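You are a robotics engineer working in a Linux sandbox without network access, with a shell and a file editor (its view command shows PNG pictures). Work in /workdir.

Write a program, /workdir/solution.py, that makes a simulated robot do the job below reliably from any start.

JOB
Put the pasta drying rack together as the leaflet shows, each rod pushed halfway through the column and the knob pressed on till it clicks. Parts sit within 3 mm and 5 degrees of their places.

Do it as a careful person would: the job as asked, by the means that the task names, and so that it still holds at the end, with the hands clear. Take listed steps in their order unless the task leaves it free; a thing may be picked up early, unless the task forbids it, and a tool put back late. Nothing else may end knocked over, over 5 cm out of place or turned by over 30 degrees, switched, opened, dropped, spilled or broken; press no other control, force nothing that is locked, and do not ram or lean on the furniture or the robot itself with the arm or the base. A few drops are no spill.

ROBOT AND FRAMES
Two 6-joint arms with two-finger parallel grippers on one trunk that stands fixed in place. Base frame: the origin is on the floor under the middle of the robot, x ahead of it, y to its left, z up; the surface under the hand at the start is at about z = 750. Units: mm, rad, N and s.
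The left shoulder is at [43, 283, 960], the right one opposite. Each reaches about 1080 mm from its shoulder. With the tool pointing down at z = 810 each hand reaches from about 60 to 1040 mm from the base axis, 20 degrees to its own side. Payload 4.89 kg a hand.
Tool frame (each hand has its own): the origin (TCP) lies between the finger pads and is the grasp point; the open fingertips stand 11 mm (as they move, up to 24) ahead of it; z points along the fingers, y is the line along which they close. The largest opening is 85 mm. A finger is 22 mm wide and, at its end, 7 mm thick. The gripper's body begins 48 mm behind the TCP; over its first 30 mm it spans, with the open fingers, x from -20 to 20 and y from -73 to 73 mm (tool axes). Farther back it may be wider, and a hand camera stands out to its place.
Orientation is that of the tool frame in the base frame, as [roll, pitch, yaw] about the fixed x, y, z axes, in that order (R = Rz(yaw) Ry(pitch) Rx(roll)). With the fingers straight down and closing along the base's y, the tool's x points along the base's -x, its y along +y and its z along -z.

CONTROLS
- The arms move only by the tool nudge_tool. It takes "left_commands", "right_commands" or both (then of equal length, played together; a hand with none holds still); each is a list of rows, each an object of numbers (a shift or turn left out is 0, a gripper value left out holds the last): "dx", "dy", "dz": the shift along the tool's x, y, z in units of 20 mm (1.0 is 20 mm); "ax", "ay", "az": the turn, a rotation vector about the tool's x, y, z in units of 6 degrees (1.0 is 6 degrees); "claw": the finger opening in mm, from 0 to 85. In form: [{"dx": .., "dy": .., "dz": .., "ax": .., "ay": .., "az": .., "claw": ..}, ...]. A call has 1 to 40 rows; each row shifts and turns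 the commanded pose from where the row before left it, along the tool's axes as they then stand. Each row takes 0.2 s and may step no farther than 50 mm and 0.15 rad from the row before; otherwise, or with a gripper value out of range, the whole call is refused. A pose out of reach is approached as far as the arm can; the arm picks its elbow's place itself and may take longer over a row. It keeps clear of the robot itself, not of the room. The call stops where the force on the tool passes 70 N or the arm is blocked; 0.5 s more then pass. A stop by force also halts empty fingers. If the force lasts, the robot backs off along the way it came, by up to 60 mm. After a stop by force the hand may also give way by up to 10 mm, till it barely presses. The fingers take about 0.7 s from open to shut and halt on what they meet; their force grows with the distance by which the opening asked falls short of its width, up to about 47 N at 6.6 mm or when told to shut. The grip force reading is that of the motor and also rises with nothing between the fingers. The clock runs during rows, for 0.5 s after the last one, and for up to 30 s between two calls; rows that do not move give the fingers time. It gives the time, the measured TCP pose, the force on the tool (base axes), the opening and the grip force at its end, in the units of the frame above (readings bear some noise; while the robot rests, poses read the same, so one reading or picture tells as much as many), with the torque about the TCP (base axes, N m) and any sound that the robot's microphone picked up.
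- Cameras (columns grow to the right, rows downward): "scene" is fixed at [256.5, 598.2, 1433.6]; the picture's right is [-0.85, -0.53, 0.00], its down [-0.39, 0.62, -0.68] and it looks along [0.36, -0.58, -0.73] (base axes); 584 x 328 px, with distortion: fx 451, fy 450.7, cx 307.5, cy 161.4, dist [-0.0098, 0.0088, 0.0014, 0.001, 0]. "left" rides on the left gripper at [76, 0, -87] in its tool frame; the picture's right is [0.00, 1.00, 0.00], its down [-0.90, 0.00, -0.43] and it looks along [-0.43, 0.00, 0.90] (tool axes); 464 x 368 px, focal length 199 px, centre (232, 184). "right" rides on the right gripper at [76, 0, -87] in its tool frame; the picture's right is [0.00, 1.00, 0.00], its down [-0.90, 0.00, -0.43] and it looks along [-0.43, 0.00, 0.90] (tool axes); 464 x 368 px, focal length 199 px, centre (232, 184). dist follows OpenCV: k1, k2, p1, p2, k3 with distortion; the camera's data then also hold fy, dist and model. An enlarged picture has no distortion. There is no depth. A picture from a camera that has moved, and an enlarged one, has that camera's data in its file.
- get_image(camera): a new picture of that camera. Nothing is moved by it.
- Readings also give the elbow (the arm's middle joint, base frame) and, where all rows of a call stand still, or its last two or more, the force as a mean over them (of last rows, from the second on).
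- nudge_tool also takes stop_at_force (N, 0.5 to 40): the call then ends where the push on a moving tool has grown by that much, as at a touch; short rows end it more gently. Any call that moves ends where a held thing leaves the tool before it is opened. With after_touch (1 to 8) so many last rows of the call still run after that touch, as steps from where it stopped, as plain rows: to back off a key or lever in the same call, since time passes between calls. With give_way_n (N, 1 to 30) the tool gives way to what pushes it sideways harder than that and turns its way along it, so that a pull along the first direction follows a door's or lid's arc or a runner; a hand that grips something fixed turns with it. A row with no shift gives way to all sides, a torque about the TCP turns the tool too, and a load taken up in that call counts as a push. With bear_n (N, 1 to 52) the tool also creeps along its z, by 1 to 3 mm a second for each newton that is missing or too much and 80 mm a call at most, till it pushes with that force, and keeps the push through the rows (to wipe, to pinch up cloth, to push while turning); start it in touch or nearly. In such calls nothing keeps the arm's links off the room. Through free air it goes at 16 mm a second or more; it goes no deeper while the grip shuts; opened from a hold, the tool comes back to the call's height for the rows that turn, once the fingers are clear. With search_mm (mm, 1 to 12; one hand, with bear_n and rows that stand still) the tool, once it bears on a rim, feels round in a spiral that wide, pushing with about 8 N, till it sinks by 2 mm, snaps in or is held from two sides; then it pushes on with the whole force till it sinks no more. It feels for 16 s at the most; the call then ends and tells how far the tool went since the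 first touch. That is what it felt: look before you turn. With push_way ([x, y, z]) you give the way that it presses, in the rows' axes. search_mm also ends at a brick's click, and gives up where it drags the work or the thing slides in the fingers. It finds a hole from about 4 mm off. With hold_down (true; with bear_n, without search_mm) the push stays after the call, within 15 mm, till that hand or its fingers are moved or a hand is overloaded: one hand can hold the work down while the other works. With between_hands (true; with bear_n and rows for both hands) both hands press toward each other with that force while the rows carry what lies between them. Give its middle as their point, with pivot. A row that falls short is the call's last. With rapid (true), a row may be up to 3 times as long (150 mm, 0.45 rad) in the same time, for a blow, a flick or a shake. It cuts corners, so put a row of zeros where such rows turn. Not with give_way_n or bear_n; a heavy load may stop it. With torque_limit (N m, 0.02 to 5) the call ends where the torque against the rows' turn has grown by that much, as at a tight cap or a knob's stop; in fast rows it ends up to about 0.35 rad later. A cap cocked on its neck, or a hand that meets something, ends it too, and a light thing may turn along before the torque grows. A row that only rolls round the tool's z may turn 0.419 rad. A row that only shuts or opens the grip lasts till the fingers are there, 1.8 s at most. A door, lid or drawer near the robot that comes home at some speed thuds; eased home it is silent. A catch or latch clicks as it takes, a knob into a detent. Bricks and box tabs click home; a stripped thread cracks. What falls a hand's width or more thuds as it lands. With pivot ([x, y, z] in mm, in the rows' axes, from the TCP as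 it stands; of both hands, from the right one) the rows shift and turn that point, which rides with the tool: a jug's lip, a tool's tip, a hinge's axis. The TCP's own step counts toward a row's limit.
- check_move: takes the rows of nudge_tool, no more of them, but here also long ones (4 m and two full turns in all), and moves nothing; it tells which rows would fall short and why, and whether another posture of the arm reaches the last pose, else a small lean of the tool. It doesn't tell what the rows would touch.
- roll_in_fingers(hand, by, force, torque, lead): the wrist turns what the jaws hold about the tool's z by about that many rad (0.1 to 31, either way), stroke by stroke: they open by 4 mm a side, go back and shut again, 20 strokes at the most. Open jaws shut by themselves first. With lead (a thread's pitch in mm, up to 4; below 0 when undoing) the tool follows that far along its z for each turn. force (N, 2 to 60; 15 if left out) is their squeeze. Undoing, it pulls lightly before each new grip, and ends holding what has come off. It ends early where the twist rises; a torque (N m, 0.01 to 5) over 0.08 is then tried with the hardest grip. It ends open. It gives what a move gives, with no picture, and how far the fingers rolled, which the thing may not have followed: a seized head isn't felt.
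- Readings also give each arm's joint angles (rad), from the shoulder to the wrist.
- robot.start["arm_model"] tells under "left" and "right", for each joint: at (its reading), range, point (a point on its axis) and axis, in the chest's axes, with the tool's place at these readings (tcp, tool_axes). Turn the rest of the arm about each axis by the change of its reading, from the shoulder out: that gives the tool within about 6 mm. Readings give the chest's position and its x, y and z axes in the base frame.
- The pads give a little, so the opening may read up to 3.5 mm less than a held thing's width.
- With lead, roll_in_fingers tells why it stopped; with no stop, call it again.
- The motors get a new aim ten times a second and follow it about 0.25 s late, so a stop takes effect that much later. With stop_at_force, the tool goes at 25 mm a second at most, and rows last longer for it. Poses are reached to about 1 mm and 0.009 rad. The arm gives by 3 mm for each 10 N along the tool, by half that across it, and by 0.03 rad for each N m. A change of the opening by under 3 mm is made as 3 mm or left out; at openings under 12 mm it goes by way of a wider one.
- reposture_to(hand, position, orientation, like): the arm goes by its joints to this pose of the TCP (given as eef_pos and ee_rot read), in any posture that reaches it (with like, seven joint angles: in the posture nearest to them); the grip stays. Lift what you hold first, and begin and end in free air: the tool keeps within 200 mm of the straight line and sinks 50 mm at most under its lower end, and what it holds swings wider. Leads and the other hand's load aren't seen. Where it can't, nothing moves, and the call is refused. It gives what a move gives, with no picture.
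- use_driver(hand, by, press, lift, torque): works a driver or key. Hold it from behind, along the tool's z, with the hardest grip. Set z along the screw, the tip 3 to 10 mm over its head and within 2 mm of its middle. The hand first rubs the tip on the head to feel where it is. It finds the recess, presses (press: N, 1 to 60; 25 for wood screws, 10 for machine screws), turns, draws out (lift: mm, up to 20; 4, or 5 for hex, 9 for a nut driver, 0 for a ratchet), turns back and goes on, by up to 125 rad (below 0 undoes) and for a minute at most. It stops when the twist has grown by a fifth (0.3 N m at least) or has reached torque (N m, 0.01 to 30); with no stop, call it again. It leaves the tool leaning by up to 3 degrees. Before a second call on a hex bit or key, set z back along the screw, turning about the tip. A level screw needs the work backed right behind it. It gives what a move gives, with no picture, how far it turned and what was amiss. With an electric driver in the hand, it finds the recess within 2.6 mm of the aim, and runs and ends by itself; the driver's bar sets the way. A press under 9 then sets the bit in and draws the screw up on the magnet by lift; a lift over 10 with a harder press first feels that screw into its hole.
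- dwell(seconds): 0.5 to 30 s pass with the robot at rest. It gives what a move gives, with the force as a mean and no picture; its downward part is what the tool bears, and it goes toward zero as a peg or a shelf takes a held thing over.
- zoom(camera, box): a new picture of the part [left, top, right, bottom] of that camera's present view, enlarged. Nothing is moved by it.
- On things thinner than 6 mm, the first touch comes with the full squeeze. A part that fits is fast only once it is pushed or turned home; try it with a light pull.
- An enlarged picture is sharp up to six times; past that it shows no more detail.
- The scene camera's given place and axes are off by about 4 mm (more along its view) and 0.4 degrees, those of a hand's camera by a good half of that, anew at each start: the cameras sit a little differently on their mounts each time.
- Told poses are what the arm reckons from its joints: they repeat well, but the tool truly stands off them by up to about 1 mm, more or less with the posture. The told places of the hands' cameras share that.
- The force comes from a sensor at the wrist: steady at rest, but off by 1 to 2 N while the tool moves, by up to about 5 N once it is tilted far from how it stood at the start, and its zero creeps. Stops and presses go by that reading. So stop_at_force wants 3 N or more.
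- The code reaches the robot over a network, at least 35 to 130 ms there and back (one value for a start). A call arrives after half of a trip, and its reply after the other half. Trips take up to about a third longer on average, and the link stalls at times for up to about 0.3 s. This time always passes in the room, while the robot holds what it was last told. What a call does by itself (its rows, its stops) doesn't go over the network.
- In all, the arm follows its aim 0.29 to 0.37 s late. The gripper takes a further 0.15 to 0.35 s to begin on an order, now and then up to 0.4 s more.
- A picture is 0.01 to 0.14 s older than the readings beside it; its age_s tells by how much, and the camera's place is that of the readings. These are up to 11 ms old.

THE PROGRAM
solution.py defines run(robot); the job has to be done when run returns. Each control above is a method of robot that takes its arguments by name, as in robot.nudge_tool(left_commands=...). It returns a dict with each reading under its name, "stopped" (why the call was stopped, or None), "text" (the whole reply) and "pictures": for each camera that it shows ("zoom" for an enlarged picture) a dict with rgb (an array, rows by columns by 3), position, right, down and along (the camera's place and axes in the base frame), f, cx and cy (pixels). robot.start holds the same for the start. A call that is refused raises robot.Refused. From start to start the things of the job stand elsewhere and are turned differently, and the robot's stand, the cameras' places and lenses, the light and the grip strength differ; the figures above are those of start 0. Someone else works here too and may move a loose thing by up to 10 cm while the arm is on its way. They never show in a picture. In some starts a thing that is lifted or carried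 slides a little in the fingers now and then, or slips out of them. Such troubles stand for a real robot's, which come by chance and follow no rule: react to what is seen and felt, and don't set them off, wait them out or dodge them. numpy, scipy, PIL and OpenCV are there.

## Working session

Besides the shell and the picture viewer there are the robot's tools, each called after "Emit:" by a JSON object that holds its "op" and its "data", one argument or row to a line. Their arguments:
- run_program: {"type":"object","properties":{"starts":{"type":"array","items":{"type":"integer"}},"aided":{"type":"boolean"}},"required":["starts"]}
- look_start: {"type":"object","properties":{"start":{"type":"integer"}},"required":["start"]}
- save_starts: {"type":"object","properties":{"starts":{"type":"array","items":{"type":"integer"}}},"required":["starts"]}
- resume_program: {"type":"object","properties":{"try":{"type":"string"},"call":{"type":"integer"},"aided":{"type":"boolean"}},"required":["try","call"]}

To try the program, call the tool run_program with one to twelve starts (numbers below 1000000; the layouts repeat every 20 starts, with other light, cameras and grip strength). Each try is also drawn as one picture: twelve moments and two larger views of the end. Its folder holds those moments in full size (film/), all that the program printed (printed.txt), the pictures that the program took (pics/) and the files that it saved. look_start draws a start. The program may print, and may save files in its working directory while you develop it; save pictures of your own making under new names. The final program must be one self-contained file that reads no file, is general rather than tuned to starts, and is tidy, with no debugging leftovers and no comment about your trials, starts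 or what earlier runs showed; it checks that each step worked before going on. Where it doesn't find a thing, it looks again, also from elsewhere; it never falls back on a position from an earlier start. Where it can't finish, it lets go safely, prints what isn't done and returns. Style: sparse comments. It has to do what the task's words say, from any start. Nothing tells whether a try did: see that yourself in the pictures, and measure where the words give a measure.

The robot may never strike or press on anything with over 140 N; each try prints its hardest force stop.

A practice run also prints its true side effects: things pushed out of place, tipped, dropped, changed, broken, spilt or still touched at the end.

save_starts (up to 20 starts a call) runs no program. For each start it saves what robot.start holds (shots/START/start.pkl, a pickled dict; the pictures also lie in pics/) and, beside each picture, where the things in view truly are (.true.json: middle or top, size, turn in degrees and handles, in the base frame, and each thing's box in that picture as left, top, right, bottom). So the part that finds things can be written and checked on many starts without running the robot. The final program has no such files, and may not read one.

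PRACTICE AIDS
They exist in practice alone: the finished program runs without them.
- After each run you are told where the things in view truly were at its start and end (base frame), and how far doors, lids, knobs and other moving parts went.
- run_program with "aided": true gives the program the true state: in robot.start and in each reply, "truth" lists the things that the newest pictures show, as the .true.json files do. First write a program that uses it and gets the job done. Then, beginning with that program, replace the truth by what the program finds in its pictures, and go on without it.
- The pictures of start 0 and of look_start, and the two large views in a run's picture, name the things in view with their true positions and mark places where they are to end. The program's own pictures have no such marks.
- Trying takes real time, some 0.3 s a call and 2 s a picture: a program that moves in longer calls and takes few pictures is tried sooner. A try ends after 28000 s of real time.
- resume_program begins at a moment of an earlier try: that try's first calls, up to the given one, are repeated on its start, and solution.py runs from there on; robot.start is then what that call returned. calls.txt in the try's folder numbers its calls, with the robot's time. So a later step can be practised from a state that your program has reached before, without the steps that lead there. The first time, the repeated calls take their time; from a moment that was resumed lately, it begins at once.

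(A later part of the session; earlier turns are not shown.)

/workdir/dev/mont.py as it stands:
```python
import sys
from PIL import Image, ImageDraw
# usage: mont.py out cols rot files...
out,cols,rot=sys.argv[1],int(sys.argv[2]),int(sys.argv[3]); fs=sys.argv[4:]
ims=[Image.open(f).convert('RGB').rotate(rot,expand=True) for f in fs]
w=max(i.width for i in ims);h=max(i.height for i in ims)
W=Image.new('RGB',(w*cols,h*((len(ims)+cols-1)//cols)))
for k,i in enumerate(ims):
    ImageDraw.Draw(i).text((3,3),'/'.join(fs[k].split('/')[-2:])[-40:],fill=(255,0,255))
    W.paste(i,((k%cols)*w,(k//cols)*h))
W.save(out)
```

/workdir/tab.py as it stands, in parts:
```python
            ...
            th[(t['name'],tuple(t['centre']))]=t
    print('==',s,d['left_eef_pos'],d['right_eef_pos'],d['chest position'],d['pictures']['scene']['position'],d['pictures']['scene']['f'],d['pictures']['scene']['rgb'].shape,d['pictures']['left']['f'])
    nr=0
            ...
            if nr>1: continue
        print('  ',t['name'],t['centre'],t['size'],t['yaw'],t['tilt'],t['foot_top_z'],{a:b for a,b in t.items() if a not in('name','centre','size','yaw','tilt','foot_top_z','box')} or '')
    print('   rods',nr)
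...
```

Emit:
{"op": "run_program", "data": {
  "starts": [0],
  "aided": true
}}

```text
start 0: the program ran to its end; ended at 121 s after 77 calls; force stops 0; side effects: none; picture: runs/003_start0/film.png
truly, at the start (base frame, mm): pasta rack foot middle [634.0, 83.0, 762.0], turned -14.0 degrees; rack column middle [599.0, 316.0, 783.0], turned -86.0 degrees; drying rod middle [576.0, -80.0, 775.0], turned 1.0 degrees; drying rod middle [576.0, -120.0, 775.0], turned 1.0 degrees; drying rod middle [577.0, -160.0, 775.0], turned 1.0 degrees; drying rod middle [577.0, -200.0, 775.0], turned 1.0 degrees; drying rod middle [577.0, -240.0, 775.0], turned 1.0 degrees; drying rod middle [578.0, -280.0, 775.0], turned 1.0 degrees; rack knob middle [490.0, 252.0, 774.0], turned 173.0 degrees; rod board middle [577.0, -181.0, 763.0], turned -89.0 degrees; column board middle [599.0, 332.0, 762.0], turned -86.0 degrees; pasta rack leaflet middle [901.0, -40.0, 883.0], turned -87.0 degrees
truly, at the end (base frame, mm): pasta rack foot middle [634.0, 83.0, 762.0], turned -14.0 degrees; rack column middle [599.0, 316.0, 783.0], turned -86.0 degrees; drying rod middle [576.0, -80.0, 775.0], turned 1.0 degrees; drying rod middle [576.0, -120.0, 775.0], turned 1.0 degrees; drying rod middle [577.0, -160.0, 775.0], turned 1.0 degrees; drying rod middle [577.0, -200.0, 775.0], turned 1.0 degrees; drying rod middle [577.0, -240.0, 775.0], turned 1.0 degrees; drying rod middle [578.0, -280.0, 775.0], turned 1.0 degrees; rack knob middle [490.0, 252.0, 774.0], turned 173.0 degrees; rod board middle [577.0, -181.0, 763.0], turned -89.0 degrees; pasta rack leaflet middle [901.0, -40.0, 883.0], turned -87.0 degrees; column board middle [599.0, 332.0, 762.0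], turned -86.0 degrees
.3 -200.7  950.1] err [ 0.4 -0.3 -0.1] [-0.03 -0.26 -0.09] None [1.5, 0.0, -0.9] [0.11, 0.082, 0.0, 2.26, 2.852, 1.452, -0.202] t 106.1
   abs err [-0.3 -1.   0. ] [ 3.1  0.7 -5.7] [1.5, 0.0, -0.9]
go right [ 559.6 -199.7  950.1] err [ 0.5 -0.1 -0.1] [ 0.14 -0.22  0.1 ] None [1.3, -0.2, -0.7] [0.11, 0.082, 0.0, 2.257, 2.85, 1.449, -0.209] t 107.1
go right [ 564.3 -198.   950.1] err [ 0.8 -0.3 -0.3] [ 0.1  -0.11  0.1 ] None [0.7, -0.3, -0.7] [0.113, 0.096, 0.0, 2.243, 2.848, 1.45, -0.208] t 108.1
   abs err [ 0.4  -0.01 -0.2 ] [2.4 2.6 3.3] [0.7, -0.3, -0.7]
go right [ 569.  -196.3  950.1] err [ 0.3 -0.3 -0.1] [ 0.14 -0.22  0.16] None [0.9, -0.3, -1.2] [0.115, 0.105, 0.0, 2.232, 2.847, 1.45, -0.206] t 109.0
   abs err [-0.1  -0.02  0.  ] [3.1 0.7 4.3] [0.9, -0.3, -1.2]
go right [ 573.7 -194.6  950.1] err [ 0.4 -0.2 -0.2] [ 0.1  -0.11  0.1 ] None [0.4, -0.5, -0.7] [0.119, 0.117, 0.0, 2.218, 2.845, 1.452, -0.202] t 110.0
   abs err [ 0.    0.07 -0.1 ] [2.4 2.6 3.3] [0.4, -0.5, -0.7]
go right [ 578.4 -192.9  950.1] err [ 0.7 -0.  -0.1] [ 0.14 -0.22  0.1 ] None [1.1, -0.5, -1.3] [0.122, 0.129, 0.0, 2.204, 2.843, 1.454, -0.201] t 111.0
   abs err [0.31 0.26 0.  ] [3.1 0.7 3.3] [1.1, -0.5, -1.3]
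go right [ 583.1 -191.1  950.1] err [ 0.3 -0.2 -0.3] [ 0.14 -0.22  0.1 ] None [0.6, -0.6, -0.6] [0.124, 0.138, 0.0, 2.192, 2.841, 1.454, -0.197] t 111.9
   abs err [-0.09  0.15 -0.2 ] [3.1 0.7 3.3] [0.6, -0.6, -0.6]
go right [ 587.8 -189.4  950.1] err [ 0.3 -0.1 -0.1] [ 0.1  -0.11  0.1 ] None [0.5, -0.1, -1.0] [0.127, 0.15, 0.0, 2.178, 2.84, 1.456, -0.195] t 112.9
   abs err [-0.09  0.24  0.  ] [2.4 2.6 3.3] [0.5, -0.1, -1.0]
go right [ 611.3 -180.9  950.1] err [ 0.1  0.3 -0.3] [ 0.14 -0.22  0.1 ] None [0.7, -0.5, -1.1] [0.14, 0.204, 0.0, 2.112, 2.827, 1.463, -0.185] t 114.9
   abs err [-0.28  0.59 -0.2 ] [3.1 0.7 3.3] [0.7, -0.5, -1.1]
go right [ 634.8 -172.3  950.1] err [ 0.4 -0.1 -0.7] [ 0.1  -0.11  0.21] None [1.0, -0.3, -0.6] [0.15, 0.257, 0.0, 2.042, 2.813, 1.468, -0.175] t 116.9
   abs err [ 0.02  0.24 -0.6 ] [2.4 2.6 5.3] [1.0, -0.3, -0.6]
go right [ 658.3 -163.8  950.1] err [-0.2  0.3 -0.9] [ 0.1  -0.11  0.1 ] None [0.6, -0.4, -1.0] [0.161, 0.307, 0.0, 1.972, 2.794, 1.473, -0.166] t 118.8
   abs err [-0.57  0.59 -0.8 ] [2.4 2.6 3.3] [0.6, -0.4, -1.0]
go right [ 681.8 -155.2  950.1] err [ 0.3  0.1 -1. ] [ 0.1  -0.11  0.1 ] None [0.5, -0.3, -0.7] [0.169, 0.358, 0.0, 1.899, 2.772, 1.477, -0.159] t 120.8
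   abs err [-0.06  0.44 -0.9 ] [2.4 2.6 3.3] [0.5, -0.3, -0.7]
```

```bash
cd /workdir; R=runs/003_start0; cut -c1-170 $R/printed.txt | sed -n '18,48p'; python3 dev/mont.py pics/m.png 4 0 $R/col_[0-8].png $R/knob_[01].png $R/mort_0.png; python3 dev/mont.py pics/m2.png 4 0 $R/closed.png $R/hand*.png $R/cal_left_[012].png
```

```text
go left [638.4 350.1 887.3] err [-0.5 -0.1 -0.3] [ 0.16 -0.22  0.19] None [-1.4, 0.1, 0.4] [-0.393, 0.37, 0.0, 1.948, 2.145, 0.892, -1.848] t 57.3
go left [723.7 323.  889.1] err [0.5 0.  0. ] [ 0.37 -0.08  0.09] None [0.3, 0.3, 0.1] [-0.058, 0.482, 0.0, 1.707, 2.365, 1.567, -0.056] t 60.7
go left [693.3 292.  887.3] err [ 0.5  0.1 -0. ] [ 0.36 -0.22  0.  ] None [3.6, -0.1, -0.3] [0.234, 0.602, 0.0, 1.609, 2.164, 2.274, 1.648] t 64.1
go left [693.3 353.9 887.3] err [-0.1  0.4 -0.1] [0.22 0.11 0.32] None [-1.4, 0.1, 0.4] [-0.363, 0.478, 0.0, 1.782, 2.108, 0.892, -1.806] t 69.6
go left [385.7 191.8 931.3] err [ 0.4 -1.5 -0.7] [0.57 0.01 0.07] None [5.0, 0.3, -0.3] [0.789, 0.237, 0.0, 2.515, 3.161, 2.571, 1.084] t 73.7
go left [452.2 186.5 957.1] err [ 0.7 -1.6 -1.6] [ 0.5  -0.12  0.34] None [3.4, -0.1, -0.5] [0.621, 0.161, 0.0, 2.08, 2.135, 2.36, 1.717] t 75.7
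go left [ 560  300 1050] err [ 0.4 -1.4 -0.3] [0.32 0.   0.21] None [0.1, 0.3, -0.4] [-0.023, 0.038, 0.0, 1.77, 1.81, 1.576, -0.019] t 78.7
go right [ 560 -100  950] err [ 0.2  0.2 -0.4] [-0.09  0.11  0.21] None [-0.1, -0.3, -0.3] [0.342, 0.305, 0.0, 1.724, 2.028, 1.573, 0.339] t 81.0
go left [ 540.    58.7 1061.1] err [ 1.4 -1.7 -2.8] [0.18 0.09 0.4 ] None [-2.3, -0.6, -0.4] [0.023, 0.145, 0.0, 2.033, 2.238, 0.45, -1.501] t 85.1
go right [ 560 -100  950] err [ 0.5 -0.4  0. ] [-0.11 -0.09  0.3 ] None [0.2, 0.0, -0.1] [0.342, 0.304, 0.0, 1.728, 2.032, 1.573, 1.908] t 88.9
go left [ 560  300 1050] err [ 0.5 -1.1 -0.5] [ 0.55 -0.29  0.09] None [0.1, -0.3, -0.2] [-0.021, 0.038, 0.0, 1.773, 1.817, 1.58, -0.019] t 93.1
go right [ 560. -200.  950.] err [ 0.4 -0.7  0. ] [-0.23 -0.17  0.33] None [1.0, -0.1, -0.8] [0.112, 0.084, 0.0, 2.258, 2.855, 1.456, -0.213] t 97.1
   abs err [ 0.5 -0.6 -0.1] [-4.9 -3.3  3.2] [1.4, -0.3, -0.8]
   abs err [ 0.5 -0.6 -0.1] [-4.9 -3.3  3.2] [1.1, -0.1, -0.6]
   abs err [ 0.5 -0.6 -0.1] [-4.9 -3.3  3.2] [1.1, -0.2, -0.7]
   abs err [ 0.5 -0.6 -0.1] [-4.9 -3.3  3.2] [1.2, -0.4, -0.9]
   abs err [ 0.5 -0.6 -0.1] [-4.9 -3.3  3.2] [1.2, -0.4, -0.9]
go right [ 559.5 -199.4  950.1] err [ 0.6 -0.2 -0.1] [-0.1  -0.15  0.38] None [1.4, -0.1, -0.6] [0.112, 0.082, 0.0, 2.257, 2.85, 1.449, -0.209] t 103.2
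   abs err [0.1 0.4 0. ] [3.1 0.7 3.3] [1.4, -0.1, -0.6]
go right [ 559.4 -199.8  950.1] err [ 0.7  0.2 -0.1] [ 0.07 -0.11  0.05] None [1.3, -0.2, -0.7] [0.113, 0.084, 0.0, 2.257, 2.852, 1.454, -0.199] t 104.2
   abs err [0.1 0.4 0. ] [ 3.1  0.7 -5.7] [1.3, -0.2, -0.7]
go right [ 559.3 -200.2  950.1] err [ 0.7  0.7 -0.1] [-0.21 -0.29  0.24] None [1.2, 0.0, -0.7] [0.115, 0.084, 0.0, 2.258, 2.855, 1.457, -0.209] t 105.2
   abs err [0.  0.5 0. ] [-4.9 -3.3  3.2] [1.2, 0.0, -0.7]
go right [ 559.3 -200.7  950.1] err [ 0.4 -0.3 -0.1] [-0.03 -0.26 -0.09] None [1.5, 0.0, -0.9] [0.11, 0.082, 0.0, 2.26, 2.852, 1.452, -0.202] t 106.1
   abs err [-0.3 -1.   0. ] [ 3.1  0.7 -5.7] [1.5, 0.0, -0.9]
go right [ 559.6 -199.7  950.1] err [ 0.5 -0.1 -0.1] [ 0.14 -0.22  0.1 ] None [1.3, -0.2, -0.7] [0.11, 0.082, 0.0, 2.257, 2.85, 1.449, -0.209] t 107.1
go right [ 564.3 -198.   950.1] err [ 0.8 -0.3 -0.3] [ 0.1  -0.11  0.1 ] None [0.7, -0.3, -0.7] [0.113, 0.096, 0.0, 2.243, 2.848, 1.45, -0.208] t 108.1
   abs err [ 0.4  -0.01 -0.2 ] [2.4 2.6 3.3] [0.7, -0.3, -0.7]
go right [ 569.  -196.3  950.1] err [ 0.3 -0.3 -0.1] [ 0.14 -0.22  0.16] None [0.9, -0.3, -1.2] [0.115, 0.105, 0.0, 2.232, 2.847, 1.45, -0.206] t 109.0
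   abs err [-0.1  -0.02  0.  ] [3.1 0.7 4.3] [0.9, -0.3, -1.2]
go right [ 573.7 -194.6  950.1] err [ 0.4 -0.2 -0.2] [ 0.1  -0.11  0.1 ] None [0.4, -0.5, -0.7] [0.119, 0.117, 0.0, 2.218, 2.845, 1.452, -0.202] t 110.0
```

View /workdir/pics/m.png

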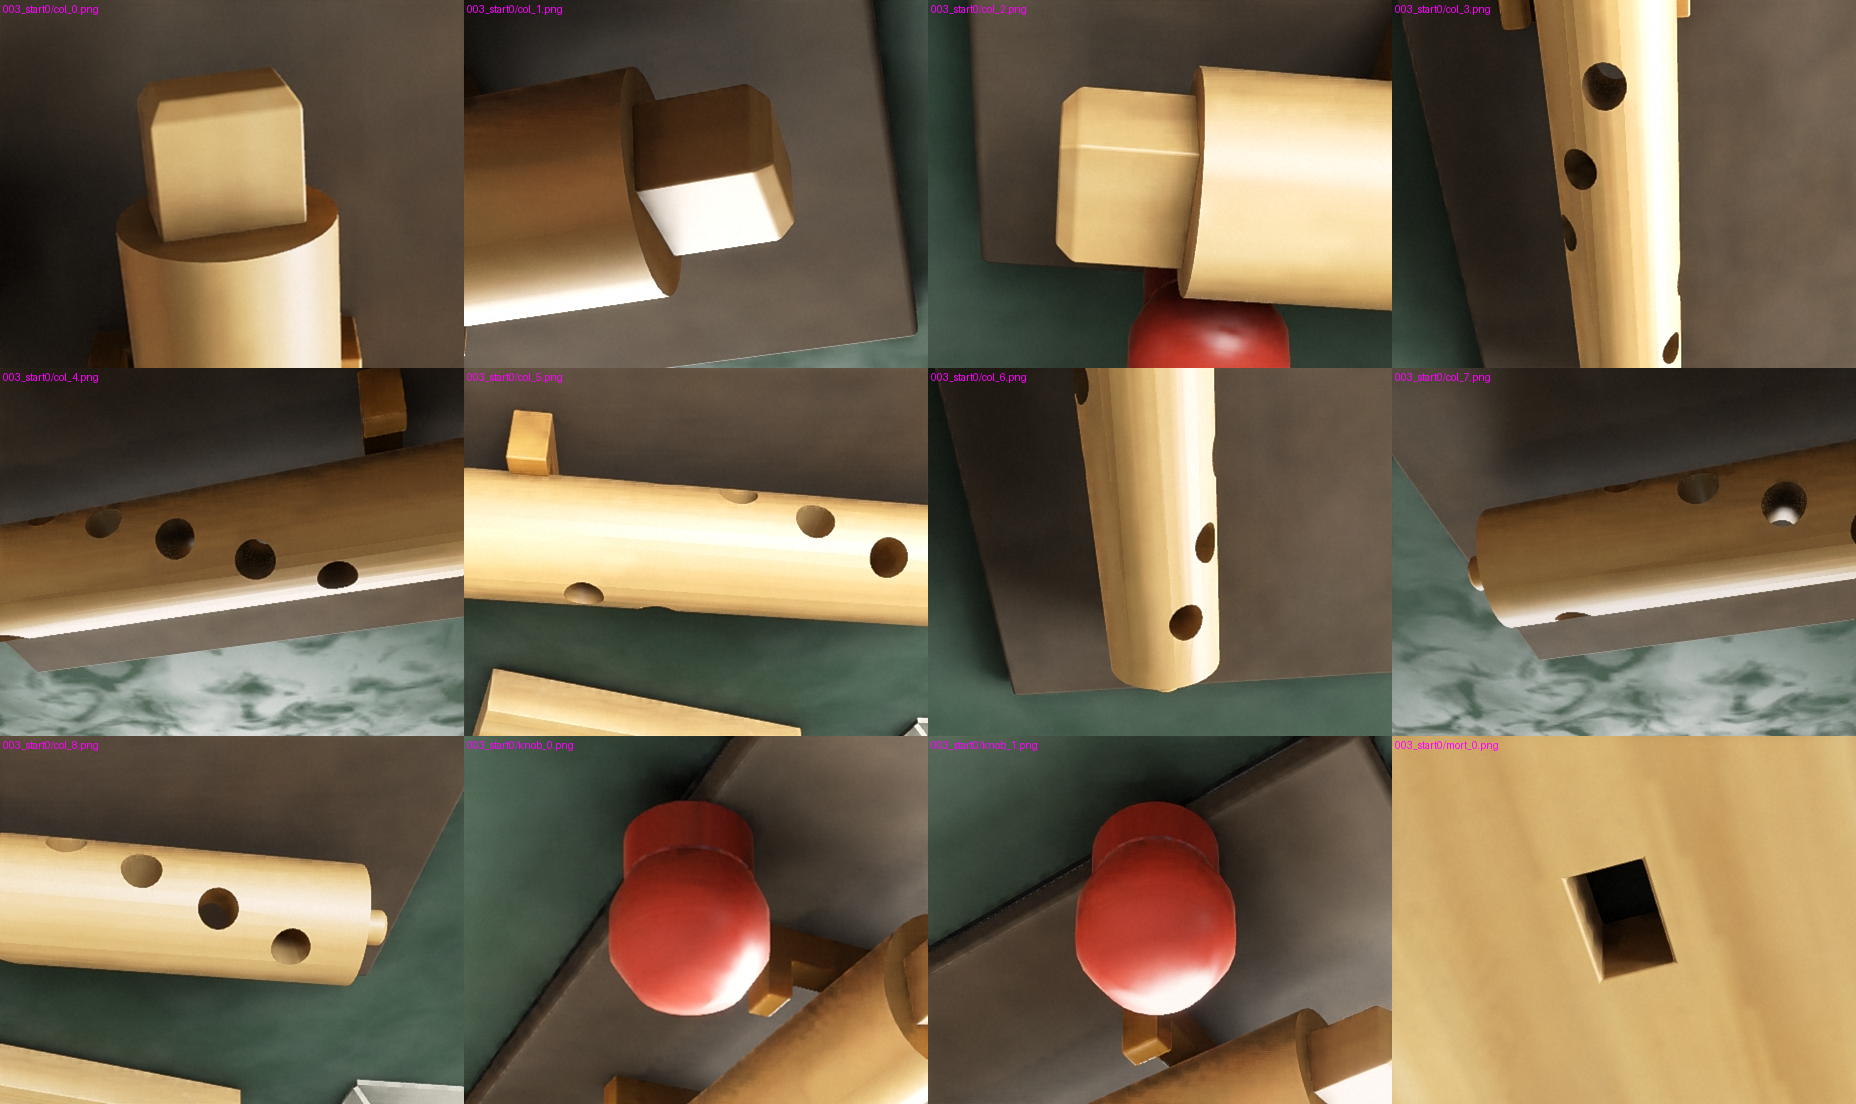

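View /workdir/pics/m2.png

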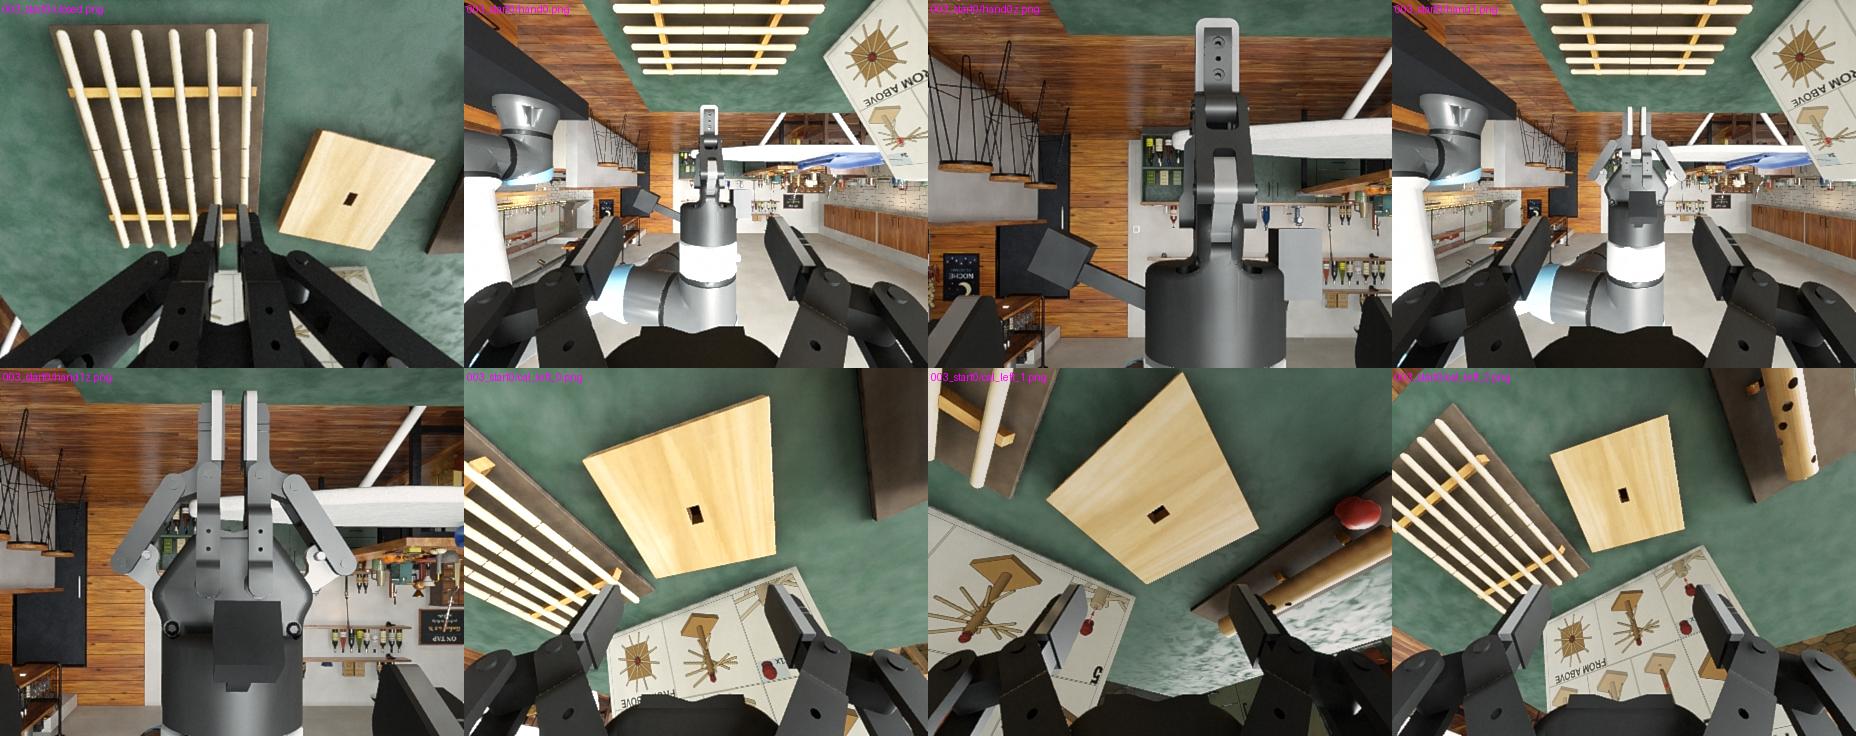

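```bash
cd /workdir/dev; cat > m0_head.py <<'E'
"""Assembles the pasta drying rack: column into the foot, six rods from the bottom up, then the knob."""
import cv2
import numpy as np
from scipy import ndimage
from scipy.optimize import least_squares
from scipy.spatial.transform import Rotation

X, Y, Z = np.eye(3)


def unit(v):
    v = np.asarray(v, float)
    return v / np.maximum(np.linalg.norm(v, axis=-1, keepdims=True), 1e-12)


def rot(vector):
    return Rotation.from_rotvec(vector).as_matrix()


def rotvec(matrix):
    return Rotation.from_matrix(matrix).as_rotvec()


def heading(angle):
    return np.array([np.cos(angle), np.sin(angle), 0.0])


def azimuth(v):
    return float(np.arctan2(v[1], v[0]))


def wrap(angle, period=2 * np.pi):
    return (angle + period / 2) % period - period / 2


def between(a, b):
    return float(np.arccos(np.clip(unit(a) @ unit(b), -1, 1)))


def frame(z, x):
    z = unit(z)
    x = unit(x - z * (x @ z))
    return np.c_[x, np.cross(z, x), z]


norm, rad = np.linalg.norm, np.radians


class Pose:
    def __init__(self, p=(0, 0, 0), R=None):
        self.p = np.array(p, float)
        self.R = np.eye(3) if R is None else np.array(R, float)
        self.x, self.y, self.z = self.R.T

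    def __matmul__(self, other):
        return Pose(self(other.p), self.R @ other.R)

    def __call__(self, points):
        return np.asarray(points, float) @ self.R.T + self.p

    def __add__(self, shift):
        return Pose(self.p + shift, self.R)

    def inv(self):
        return Pose(-self.p @ self.R, self.R.T)

    def turned(self, vector, about):
        turn = rot(vector)
        return Pose(about + turn @ (self.p - about), turn @ self.R)

    def nudged(self, six):
        return self @ Pose(six[:3], rot(six[3:6]))

    def toward(self, other, share):
        return Pose(self.p + share * (other.p - self.p), rot(share * rotvec(other.R @ self.R.T)) @ self.R)
E
cat > geo.py <<'E'
from m0_head import *
import pickle
from PIL import Image
class View:
    def __init__(s,pic,mount=np.zeros(6)):
        s.rgb=pic['rgb'].astype(np.float32); s.f=pic['f']; s.c=np.array([pic['cx'],pic['cy']])
        s.told=Pose(pic['position'],frame(pic['along'],np.array(pic['right'])))
        s.cam=s.told.nudged(mount)
    def px(s,P,cam=None):
        q=(cam or s.cam).inv()(P); return s.c+s.f*q[...,:2]/q[...,2:]-0.5
    def ray(s,uv):
        uv=np.asarray(uv,float); d=(uv+.5-s.c)/s.f
        return unit(np.concatenate([d,np.ones(d.shape[:-1]+(1,))],-1)@s.cam.R.T)
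    def sample(s,uv):
        uv=uv.astype(np.float32); return cv2.remap(s.rgb,uv[...,0],uv[...,1],cv2.INTER_LINEAR,borderMode=cv2.BORDER_REPLICATE)
def load(f,mount=np.zeros(6)): return View(pickle.load(open(f,'rb'))['pic'],mount)
def edges(v,P,T,span):
    uv=v.px(P); t=unit(v.px(P+.1*T)-uv); n=np.c_[t[:,1],-t[:,0]]
    s=np.arange(-span-2,span+2.01,.5)
    prof=sum(v.sample(uv[:,None]+s[None,:,None]*n[:,None]+k*t[:,None]) for k in(-1,0,1))/3
    g=norm(ndimage.gaussian_filter1d(prof,1.5,axis=1,order=1),axis=2)*2
    g[:,:3]=0;g[:,-3:]=0
    i=np.clip(g.argmax(1),1,len(s)-2); r=np.arange(len(P)); a,b,c=g[r,i-1],g[r,i],g[r,i+1]
    d=s[i]+.25*(a-c)/np.minimum(a-2*b+c,-1e-6)
    ok=(b>6)&(a>0)&(c>0)&(uv>3).all(1)&(uv<np.array(v.rgb.shape[1::-1])-4).all(1)
    return uv+d[:,None]*n,n,ok
def draw(v,P,name,sc=2):
    im=cv2.resize(v.rgb.astype(np.uint8),None,fx=sc,fy=sc,interpolation=cv2.INTER_CUBIC)
    for u in (v.px(P)+.5)*sc-.5:
        if abs(u).max()<5000: cv2.circle(im,(int(round(u[0])),int(round(u[1]))),1,(0,80,255),-1)
    Image.fromarray(im).save(name)
def square(a,b,z,n=40,m=.92):
    t=np.linspace(-m,m,n)[:,None];P=[];T=[]
    for u,w,hu,hw in((X,Y,a,b),(Y,-X,b,a),(-X,-Y,a,b),(-Y,X,b,a)):
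        P.append(u*hu+t*w*hw+Z*z);T.append(np.tile(w,(n,1)))
    return np.vstack(P),np.vstack(T)
def calib(files,x0,half=84.5):
    vs=[load(f) for f in files]; P,T=square(half,half,0)
    x=np.r_[np.zeros(6),x0,0]
    for span in(7,3,2):
        F=Pose([x[6],x[7],774],rot(Z*x[8])); E=[]
        for v in vs:
            v.cam=v.told.nudged(x[:6]); E.append(edges(v,F(P),T@F.R.T,span))
        def res(x):
            F=Pose([x[6],x[7],774],rot(Z*x[8]))
            return np.concatenate([(((v.px(F(P),v.told.nudged(x[:6]))-e)*n).sum(1)+x[9])[ok] for v,(e,n,ok) in zip(vs,E)])
        r=least_squares(res,x,loss='cauchy',f_scale=.3,x_scale=[1,1,1,.005,.005,.005,1,1,.01,1]);x=r.x
    print(np.round(x[:3],2),np.round(np.degrees(x[3:6]),3),np.round(x[6:8],2),np.degrees(x[8]).round(2),x[9].round(2),'med',np.median(abs(r.fun)).round(3),len(r.fun))
    return x
if __name__=='__main__':
    R='../runs/003_start0/'
    for h in('left','right'):
        for sel in([0,1,2,3,4],[0,1,2,3],[1,2,3],[0,2,4]):
            for half in(85,84.5):
                print(h,sel,half,end=' ');calib([R+f'cal_{h}_{i}.pkl' for i in sel],[634,83,rad(-14)],half)
    for s in range(3):
        d=pickle.load(open(f'../shots/{s}/start.pkl','rb'))
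        for h in('left','right'):
            T=Pose(d[h+'_eef_pos'],Rotation.from_euler('xyz',d[h+'_ee_rot']).as_matrix()); c=T.inv()@View(d['pictures'][h]).told
            print(c.p.round(2),c.z.round(4))
E
python3 geo.py
```

```text
left [0, 1, 2, 3, 4] 85 [ 0.94 -0.2   2.27] [-0.165  0.103  0.167] [635.09  82.29] -13.94 -0.29 med 0.108 760
left [0, 1, 2, 3, 4] 84.5 [ 0.95 -0.26  3.15] [-0.153  0.093  0.18 ] [635.07  82.27] -13.95 -0.46 med 0.099 762
left [0, 1, 2, 3] 85 [-0.09 -0.41  2.08] [-0.193  0.549 -0.747] [635.    82.23] -12.93 -0.32 med 0.075 614
left [0, 1, 2, 3] 84.5 [-0.04 -0.43  2.96] [-0.175  0.525 -0.699] [634.99  82.22] -12.99 -0.48 med 0.071 625
left [1, 2, 3] 85 [ 1.55 -1.86  1.23] [-0.463 -0.011 -0.159] [634.68  81.7 ] -13.75 -0.43 med 0.071 479
left [1, 2, 3] 84.5 [ 1.53 -1.85  2.1 ] [-0.439 -0.008 -0.162] [634.68  81.7 ] -13.75 -0.59 med 0.058 479
left [0, 2, 4] 85 [ 1.2  -0.2   1.68] [-0.142  0.172  0.22 ] [635.14  83.06] -13.94 -0.37 med 0.058 480
left [0, 2, 4] 84.5 [ 1.18 -0.17  2.57] [-0.119  0.146  0.289] [635.15  83.  ] -14.01 -0.54 med 0.061 480
right [0, 1, 2, 3, 4] 85 [ 2.74  0.81 -1.71] [0.244 0.115 0.179] [633.9  83.4] -13.82 -0.15 med 0.088 800
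right [0, 1, 2, 3, 4] 84.5 [ 2.62  0.64 -0.75] [0.237 0.152 0.117] [633.92  83.38] -13.75 -0.29 med 0.094 799
right [0, 1, 2, 3] 85 [ 2.74  0.96 -2.1 ] [0.259 0.09  0.195] [633.98  83.34] -13.86 -0.27 med 0.075 634
right [0, 1, 2, 3] 84.5 [ 2.69  0.94 -1.21] [0.275 0.105 0.17 ] [633.99  83.34] -13.83 -0.43 med 0.075 631
right [1, 2, 3] 85 [ 3.16  0.89 -2.24] [ 0.239 -0.081  0.512] [634.03  83.32] -14.22 -0.31 med 0.079 471
right [1, 2, 3] 84.5 [ 3.13  0.89 -1.37] [ 0.257 -0.073  0.497] [634.05  83.33] -14.21 -0.47 med 0.074 470
right [0, 2, 4] 85 [ 3.34  0.83 -2.19] [ 0.274  0.261 -0.149] [633.25  84.1 ] -13.45 -0.23 med 0.077 480
right [0, 2, 4] 84.5 [ 3.18  0.74 -1.43] [ 0.301  0.315 -0.261] [633.14  83.98] -13.33 -0.41 med 0.074 480
[ 75.    -0.33 -86.4 ] [-0.4303 -0.0019  0.9027]
[ 75.2   -0.77 -86.5 ] [-0.4305 -0.0016  0.9026]
[ 76.    -0.38 -86.5 ] [-4.303e-01 -6.000e-04  9.027e-01]
[ 76.07  -0.44 -86.25] [-4.303e-01 -5.000e-04  9.027e-01]
[ 74.97   0.57 -86.45] [-0.4309 -0.0017  0.9024]
[ 75.     0.37 -86.3 ] [-0.4311 -0.0018  0.9023]
```

```bash
cd /workdir/dev; cat > g2.py <<'E'
from geo import *
np.set_printoptions(suppress=True,linewidth=160)
R='../runs/003_start0/'
for h in('left','right'):
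    for i in range(5):
        d=pickle.load(open(R+f'cal_{h}_{i}.pkl','rb')); l=d['last']
        T=Pose(l[h+'_eef_pos'],Rotation.from_euler('xyz',l[h+'_ee_rot']).as_matrix()); c=T.inv()@View(d['pic']).told
        print(h,c.p.round(2),c.z.round(4),c.x.round(4),l['chest position'])
for s in range(20):
    d=pickle.load(open(f'../shots/{s}/start.pkl','rb'));o=[]
    for h in('left','right'):
        T=Pose(d[h+'_eef_pos'],Rotation.from_euler('xyz',d[h+'_ee_rot']).as_matrix()); c=T.inv()@View(d['pictures'][h]).told
        o+=[c.p.round(1),c.z.round(4)]
    print(s,*o)
def calib2(files,x0,half=84.7,sp=.5,sr=.0005):
    vs=[load(f) for f in files]; P,T=square(half,half,0); n=len(vs)
    x=np.r_[np.zeros(6),x0,0,np.zeros(6*n)]
    cam=lambda x,k: vs[k].told.nudged(x[:6]+x[10+6*k:16+6*k])
    for span in(7,3,2):
        F=Pose([x[6],x[7],774],rot(Z*x[8])); E=[]
        for k,v in enumerate(vs):
            v.cam=cam(x,k); E.append(edges(v,F(P),T@F.R.T,span))
        def res(x):
            F=Pose([x[6],x[7],774],rot(Z*x[8]))
            r=np.concatenate([(((v.px(F(P),cam(x,k))-e)*n).sum(1)+x[9])[ok] for k,(v,(e,n,ok)) in enumerate(zip(vs,E))])/.15
            r=np.sign(r)*np.sqrt(np.log1p(r*r/4)*4)
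            return np.r_[r,(x[10:].reshape(-1,6)/([sp]*3+[sr]*3)).ravel()]
        r=least_squares(res,x,x_scale='jac');x=r.x
    print(np.round(x[:3],2),np.round(np.degrees(x[3:6]),3),np.round(x[6:8],2),np.degrees(x[8]).round(2),x[9].round(2),'med',(np.median(abs(r.fun))*.15).round(3))
    return x
for h in('left','right'):
    for sel in([0,1,2,3,4],[0,1,2,3],[1,2,3],[0,2,4]):
        print(h,sel,end=' ');x=calib2([R+f'cal_{h}_{i}.pkl' for i in sel],[634,83,rad(-14)])
        if len(sel)==5: print((x[10:].reshape(-1,6)*[1,1,1,1000,1000,1000]).round(2))
E
python3 g2.py
```

```text
left [ 75.4   -0.06 -86.18] [-0.4307 -0.0011  0.9025] [-0.0004  1.      0.0011] [0.0, -0.2, 959.9]
left [ 75.75  -0.81 -86.06] [-0.4293 -0.0019  0.9032] [-0.001   1.      0.0016] [-0.1, -0.2, 959.9]
left [ 75.36   0.13 -86.27] [-0.4285 -0.0018  0.9036] [-0.0004  1.      0.0019] [0.0, -0.2, 959.9]
left [ 75.26   0.76 -86.85] [-0.43   -0.0002  0.9028] [0.0009 1.     0.0007] [0.0, -0.2, 959.9]
left [ 75.46  -0.64 -86.03] [-0.4305 -0.0005  0.9026] [0.0017 1.     0.0013] [-0.1, -0.2, 959.9]
right [ 76.05  -1.11 -86.44] [-0.4302  0.0003  0.9027] [-0.      1.     -0.0003] [0.0, -0.2, 959.9]
right [ 76.54  -0.13 -86.77] [-0.4286 -0.0007  0.9035] [-0.0014  1.      0.0001] [0.0, -0.2, 959.9]
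right [ 75.47  -0.57 -86.82] [-0.4288 -0.0006  0.9034] [-0.0005  1.      0.0004] [0.0, -0.1, 959.9]
right [ 75.47  -0.48 -86.09] [-0.4307 -0.0014  0.9025] [-0.0002  1.      0.0014] [0.0, -0.2, 959.9]
right [ 76.11  -0.62 -86.34] [-0.4299 -0.0006  0.9029] [-0.0005  1.      0.0004] [0.0, -0.3, 959.9]
0 [ 75.   -0.3 -86.4] [-0.4303 -0.0019  0.9027] [ 75.2  -0.8 -86.5] [-0.4305 -0.0016  0.9026]
1 [ 76.   -0.4 -86.5] [-0.4303 -0.0006  0.9027] [ 76.1  -0.4 -86.2] [-0.4303 -0.0005  0.9027]
2 [ 75.    0.6 -86.4] [-0.4309 -0.0017  0.9024] [ 75.    0.4 -86.3] [-0.4311 -0.0018  0.9023]
3 [ 75.9  -0.9 -86.5] [-0.4312 -0.0004  0.9023] [ 76.2  -0.3 -86.5] [-0.4314  0.0012  0.9022]
4 [ 76.9  -0.4 -86.3] [-0.4307 -0.0003  0.9025] [ 76.3   0.3 -86.3] [-0.4299 -0.0003  0.9029]
5 [ 75.3  -0.6 -86.5] [-0.4297  0.0014  0.903 ] [ 76.   -0.7 -86.6] [-0.4299  0.0011  0.9029]
6 [ 76.2   0.5 -86.6] [-0.43    0.001   0.9028] [ 75.4   0.7 -86.2] [-0.4302 -0.0001  0.9027]
7 [ 74.9   0.1 -86.3] [-0.43    0.0003  0.9028] [ 75.2  -0.2 -86.2] [-0.4314  0.0012  0.9022]
8 [ 76.1  -0.2 -86.6] [-0.4308  0.0002  0.9025] [ 76.3   0.3 -86.8] [-0.431  -0.0001  0.9023]
9 [ 75.1  -0.9 -86.3] [-0.4306  0.0001  0.9026] [ 75.4  -0.6 -86. ] [-0.4302 -0.      0.9027]
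10 [ 75.3   0.7 -86.4] [-0.4302 -0.001   0.9027] [ 75.1   0.5 -86.4] [-0.4305 -0.0008  0.9026]
11 [ 75.2  -0.8 -86.2] [-0.4309 -0.0016  0.9024] [ 75.5  -0.7 -86.8] [-0.4299 -0.0006  0.9029]
12 [ 75.7  -0.9 -86.3] [-0.4307 -0.0008  0.9025] [ 75.7  -0.6 -86.3] [-0.4299 -0.0012  0.9029]
13 [ 75.8  -0.7 -86.6] [-0.4317  0.0013  0.902 ] [ 76.2  -0.5 -86.2] [-0.4322  0.0008  0.9018]
14 [ 76.3  -0.2 -86.7] [-0.4311 -0.0001  0.9023] [ 76.3   0.5 -86.7] [-0.4308 -0.0002  0.9024]
15 [ 76.    0.9 -86.4] [-0.4284 -0.0009  0.9036] [ 75.4   0.6 -86.8] [-0.4286  0.0005  0.9035]
16 [ 76.1  -0.7 -86.6] [-0.4297  0.0009  0.903 ] [ 76.2  -0.  -86.4] [-0.4298  0.0002  0.9029]
17 [ 76.4  -0.6 -86.3] [-0.4281 -0.0003  0.9037] [ 76.5  -0.  -86. ] [-0.4294  0.001   0.9031]
18 [ 76.2   0.2 -86.5] [-0.4282 -0.0007  0.9037] [ 76.2   0.4 -86.5] [-0.4286  0.0006  0.9035]
19 [ 75.2   0.7 -86.1] [-0.4317  0.0007  0.902 ] [ 75.2   0.7 -85.9] [-0.4315 -0.0006  0.9021]
left [0, 1, 2, 3, 4] [3.57 0.38 4.59] [ 0.007 -0.326  0.596] [636.03  83.31] -14.55 -0.14 med 0.067
[[-0.07 -0.06 -1.12 -1.13  0.35  0.49]
 [-0.74  1.   -0.26  0.19 -1.3  -1.06]
 [ 0.34 -0.08 -0.14 -0.53  0.49  0.23]
 [ 0.42 -0.52  2.32  1.68  0.17  0.08]
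 [ 0.04 -0.33 -0.81 -0.22  0.3   0.27]]
left [0, 1, 2, 3] [-1.35 -1.32  1.78] [-0.363  0.807 -1.004] [634.63  81.78] -12.58 -0.54 med 0.066
left [1, 2, 3] [-2.97  1.63  5.29] [ 0.239  1.672 -2.005] [635.85  83.45] -11.27 0.05 med 0.062
left [0, 2, 4] [ 2.02 -0.51  2.88] [-0.2    0.03   0.324] [635.58  83.07] -14.11 -0.35 med 0.059
right [0, 1, 2, 3, 4] [ 2.02 -0.3  -1.65] [-0.02   0.255 -0.038] [634.27  83.09] -13.57 -0.38 med 0.052
[[-0.01  0.09  0.16  0.14 -0.58 -0.4 ]
 [-0.1   0.07 -0.09  1.38  0.4  -0.04]
 [-0.01 -0.52 -0.01  0.2  -0.61 -0.05]
 [-0.05  0.11 -0.1  -1.13  1.31  0.63]
 [ 0.17  0.25  0.04 -0.59 -0.53 -0.14]]
right [0, 1, 2, 3] [ 5.13 -0.12 -1.6 ] [ 0.017 -0.738  1.213] [634.35  83.07] -15.17 -0.39 med 0.052
right [1, 2, 3] [ 6.1  -0.17 -1.95] [-0.018 -1.044  1.739] [634.39  83.14] -15.78 -0.47 med 0.051
right [0, 2, 4] [ 4.16  0.19 -0.85] [-0.011 -0.047  0.122] [634.55  84.33] -13.86 -0.32 med 0.04
```

```bash
cd /workdir/dev; cat > g3.py <<'E'
from geo import *
np.set_printoptions(suppress=True,linewidth=160)
R='../runs/003_start0/'
M=Pose([75.7,0,-86.4],frame([-.4303,0,.9027],Y))
def load2(f,w):
    d=pickle.load(open(f,'rb')); l=d['last']; h='left' if 'left' in f else 'right'
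    T=Pose(l[h+'_eef_pos'],Rotation.from_euler('xyz',l[h+'_ee_rot']).as_matrix()); v=View(d['pic']); v.told=v.told.toward(T@M,w); return v
def calib2(files,x0,w,half=84.7,sp=.5,sr=.001):
    vs=[load2(f,w) for f in files]; P,T=square(half,half,0); n=len(vs)
    x=np.r_[np.zeros(6),x0,0,np.zeros(6*n)]
    cam=lambda x,k: vs[k].told.nudged(x[:6]+x[10+6*k:16+6*k])
    for span in(7,3,2):
        F=Pose([x[6],x[7],774],rot(Z*x[8])); E=[]
        for k,v in enumerate(vs):
            v.cam=cam(x,k); E.append(edges(v,F(P),T@F.R.T,span))
        def res(x):
            F=Pose([x[6],x[7],774],rot(Z*x[8]))
            r=np.concatenate([(((v.px(F(P),cam(x,k))-e)*n).sum(1)+x[9])[ok] for k,(v,(e,n,ok)) in enumerate(zip(vs,E))])/.15
            r=np.sign(r)*np.sqrt(np.log1p(r*r/4)*4)*.4
            return np.r_[r,(x[10:].reshape(-1,6)/([sp]*3+[sr]*3)).ravel(),x[:6]/([2.5]*3+[.004]*3)]
        r=least_squares(res,x,x_scale='jac');x=r.x
    print(np.round(x[:3],2),np.round(np.degrees(x[3:6]),3),np.round(x[6:8],2),np.degrees(x[8]).round(2),x[9].round(2),'cost',r.cost.round(1))
    return x
for h in('left','right'):
    for w in(0,.5,1):
        print(h,w,end=' ');x=calib2([R+f'cal_{h}_{i}.pkl' for i in range(5)],[634,83,rad(-14)],w)
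        print((x[10:].reshape(-1,6)*[1,1,1,1000,1000,1000]).round(2))
E
python3 g3.py
```

```text
left 0 [1.71 0.69 3.65] [-0.063  0.09   0.15 ] [636.06  82.86] -13.94 -0.3 cost 76.9
[[ 0.13 -0.2  -0.45 -0.53  0.29  0.39]
 [-0.52  0.28  0.05  0.09 -1.31 -1.1 ]
 [ 0.22 -0.14  0.01 -0.12  0.5   0.02]
 [-0.04  0.51  0.67  0.3  -0.06  0.14]
 [ 0.27 -0.42 -0.13  0.18  0.67  0.71]]
left 0.5 [ 1.04 -1.21  2.23] [-0.282 -0.028  0.094] [634.41  82.14] -13.96 -0.43 cost 52.3
[[-0.14  0.28  0.04 -0.27 -0.12  0.45]
 [ 0.42 -0.04  0.08  0.74 -0.75 -0.33]
 [ 0.06 -0.27  0.    0.31  0.15  0.19]
 [ 0.23 -0.23 -0.61 -0.8   0.22 -0.38]
 [-0.53  0.21  0.58 -0.28  0.47  0.17]]
left 1 [ 0.94 -1.31  2.13] [-0.269 -0.035  0.061] [634.19  82.41] -13.94 -0.45 cost 55.3
[[-0.05  0.3   0.05 -0.41 -0.11  0.64]
 [ 0.37 -0.08  0.28  0.8  -1.04 -0.1 ]
 [ 0.11 -0.46 -0.03  0.62  0.14  0.3 ]
 [ 0.39 -0.03 -0.79 -0.96  0.47 -0.49]
 [-0.79  0.22  0.58 -0.34  0.5  -0.28]]
right 0 [ 2.29 -0.29 -1.59] [-0.012  0.168  0.059] [634.23  83.11] -13.7 -0.37 cost 26.9
[[-0.01  0.06  0.12  0.05 -0.43 -0.29]
 [-0.04  0.   -0.08  1.    0.34 -0.04]
 [ 0.01 -0.4   0.02  0.56 -0.39  0.06]
 [ 0.01  0.13 -0.13 -0.96  1.02  0.47]
 [ 0.13  0.2   0.02 -0.66 -0.36 -0.12]]
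right 0.5 [ 2.19 -0.39 -1.62] [0.004 0.174 0.055] [634.12  83.49] -13.68 -0.36 cost 27.5
[[-0.09  0.11  0.16 -0.01 -0.33 -0.44]
 [-0.05 -0.04 -0.11  1.16  0.28  0.19]
 [ 0.08 -0.29 -0.01  0.44 -0.32  0.06]
 [-0.07  0.13 -0.09 -1.    0.91  0.35]
 [ 0.21  0.09 -0.01 -0.59 -0.35 -0.1 ]]
right 1 [ 2.09 -0.49 -1.64] [0.018 0.18  0.051] [634.02  83.87] -13.66 -0.34 cost 28.6
[[-0.16  0.16  0.19 -0.06 -0.22 -0.59]
 [-0.05 -0.09 -0.14  1.3   0.2   0.44]
 [ 0.15 -0.19 -0.03  0.31 -0.25  0.05]
 [-0.15  0.13 -0.05 -1.02  0.79  0.23]
 [ 0.3  -0.03 -0.03 -0.51 -0.33 -0.08]]
```

Emit:
{"op": "save_starts", "data": {
  "starts": [20,21,22,23,24,25,26,27,28,29,30,31,32,33,34,35,36,37,38,39]
}}

```text
shots/20: start.pkl, pics/000_scene.true.json, pics/000_right.true.json, pics/000_left.true.json
shots/21: start.pkl, pics/000_scene.true.json, pics/000_right.true.json, pics/000_left.true.json
shots/22: start.pkl, pics/000_scene.true.json, pics/000_right.true.json, pics/000_left.true.json
shots/23: start.pkl, pics/000_scene.true.json, pics/000_right.true.json, pics/000_left.true.json
shots/24: start.pkl, pics/000_scene.true.json, pics/000_right.true.json, pics/000_left.true.json
shots/25: start.pkl, pics/000_scene.true.json, pics/000_right.true.json, pics/000_left.true.json
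shots/26: start.pkl, pics/000_scene.true.json, pics/000_right.true.json, pics/000_left.true.json
shots/27: start.pkl, pics/000_scene.true.json, pics/000_right.true.json, pics/000_left.true.json
shots/28: start.pkl, pics/000_scene.true.json, pics/000_right.true.json, pics/000_left.true.json
shots/29: start.pkl, pics/000_scene.true.json, pics/000_right.true.json, pics/000_left.true.json
shots/30: start.pkl, pics/000_scene.true.json, pics/000_right.true.json, pics/000_left.true.json
shots/31: start.pkl, pics/000_scene.true.json, pics/000_right.true.json, pics/000_left.true.json
shots/32: start.pkl, pics/000_scene.true.json, pics/000_right.true.json, pics/000_left.true.json
shots/33: start.pkl, pics/000_scene.true.json, pics/000_right.true.json, pics/000_left.true.json
shots/34: start.pkl, pics/000_scene.true.json, pics/000_right.true.json, pics/000_left.true.json
shots/35: start.pkl, pics/000_scene.true.json, pics/000_right.true.json, pics/000_left.true.json
shots/36: start.pkl, pics/000_scene.true.json, pics/000_right.true.json, pics/000_left.true.json
shots/37: start.pkl, pics/000_scene.true.json, pics/000_right.true.json, pics/000_left.true.json
shots/38: start.pkl, pics/000_scene.true.json, pics/000_right.true.json, pics/000_left.true.json
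shots/39: start.pkl, pics/000_scene.true.json, pics/000_right.true.json, pics/000_left.true.json
```

```bash
cd /workdir/dev; cat > g4.py <<'E'
from geo import *
import json
d=pickle.load(open('../runs/002_start0/col.pkl','rb'))['pic']['rgb']
im=(255*(d[190:]/255.)**.6).astype(np.uint8)
im=cv2.resize(im,None,fx=4,fy=4,interpolation=cv2.INTER_CUBIC)
for u in range(0,464,20):
    cv2.line(im,(u*4,0),(u*4,8),(255,255,0)); cv2.putText(im,str(u),(u*4,22),0,.4,(255,255,0))
for v in range(200,368,20):
    cv2.putText(im,str(v),(0,(v-190)*4),0,.4,(255,255,0))
    for u in range(0,464,20): cv2.circle(im,(u*4,(v-190)*4),1,(255,255,0),-1)
Image.fromarray(im).save('../pics/m.png')
W=Image.new('RGB',(464*4,368*3))
for i,s in enumerate([1,2,4,7,10,13,16,19,22,27,30,31]):
    W.paste(Image.fromarray(pickle.load(open(f'../shots/{s}/start.pkl','rb'))['pictures']['left' if i%4 else 'right']['rgb']),(i%4*464,i//4*368))
W.save('../pics/m2.png')
for s in range(20,40):
    th={t['name']:t for c in('scene','left') for t in json.load(open(f'../shots/{s}/pics/000_{c}.true.json'))['things']}
    print(s,[(th[k]['centre'],th[k]['yaw'],th[k]['tilt']) for k in('pasta rack foot','rack knob')],th['rack column']['foot_top_z'])
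E
python3 g4.py
```

```text
20 [([634.0, 83.0, 762.0], -14.0, 0), ([490.0, 252.0, 774.0], 173.0, 0)] [763.0, 803.0]
21 [([560.0, 93.0, 762.0], 91.0, 0), ([505.0, 409.0, 774.0], -29.0, 0)] [763.0, 803.0]
22 [([698.0, -68.0, 762.0], 58.0, 0), ([504.0, 252.0, 774.0], 62.0, 0)] [763.0, 803.0]
23 [([469.0, 187.0, 762.0], 79.0, 0), ([419.0, 450.0, 774.0], 35.0, 0)] [763.0, 803.0]
24 [([564.0, 117.0, 762.0], 155.0, 0), ([558.0, 389.0, 774.0], 154.0, 0)] [763.0, 803.0]
25 [([647.0, -9.0, 762.0], -26.0, 0), ([645.0, 322.0, 774.0], -117.0, 0)] [763.0, 803.0]
26 [([619.0, 27.0, 762.0], -3.0, 0), ([489.0, 329.0, 774.0], 59.0, 0)] [763.0, 803.0]
27 [([630.0, 119.0, 762.0], -40.0, 0), ([553.0, 280.0, 766.0], -175.0, 180)] [763.0, 803.0]
28 [([713.0, 31.0, 762.0], 136.0, 0), ([754.0, 329.0, 774.0], -161.0, 0)] [763.0, 803.0]
29 [([699.0, -40.0, 762.0], -70.0, 0), ([648.0, 279.0, 774.0], 32.0, 0)] [763.0, 803.0]
30 [([721.0, 63.0, 762.0], -107.0, 0), ([607.0, 157.0, 766.0], 179.0, 80)] [763.0, 803.0]
31 [([736.0, -15.0, 762.0], -148.0, 0), ([630.0, 201.0, 766.0], 140.0, 0)] [763.0, 803.0]
32 [([668.0, -69.0, 762.0], -21.0, 0), ([485.0, 270.0, 774.0], -27.0, 0)] [763.0, 803.0]
33 [([566.0, 71.0, 762.0], 143.0, 0), ([574.0, 340.0, 774.0], 27.0, 0)] [763.0, 803.0]
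34 [([670.0, -44.0, 762.0], 57.0, 0), ([557.0, 298.0, 774.0], 129.0, 0)] [763.0, 803.0]
35 [([706.0, 33.0, 762.0], -23.0, 0), ([578.0, 320.0, 774.0], 91.0, 0)] [763.0, 803.0]
36 [([557.0, 10.0, 762.0], 159.0, 0), ([453.0, 142.0, 766.0], -83.0, 180)] [763.0, 803.0]
37 [([566.0, -33.0, 762.0], -103.0, 0), ([600.0, 324.0, 774.0], -45.0, 0)] [763.0, 803.0]
38 [([770.0, 118.0, 762.0], -72.0, 0), ([715.0, 426.0, 774.0], -92.0, 0)] [763.0, 803.0]
39 [([562.0, -71.0, 762.0], 28.0, 0), ([463.0, 303.0, 766.0], 153.0, 180)] [763.0, 803.0]
```

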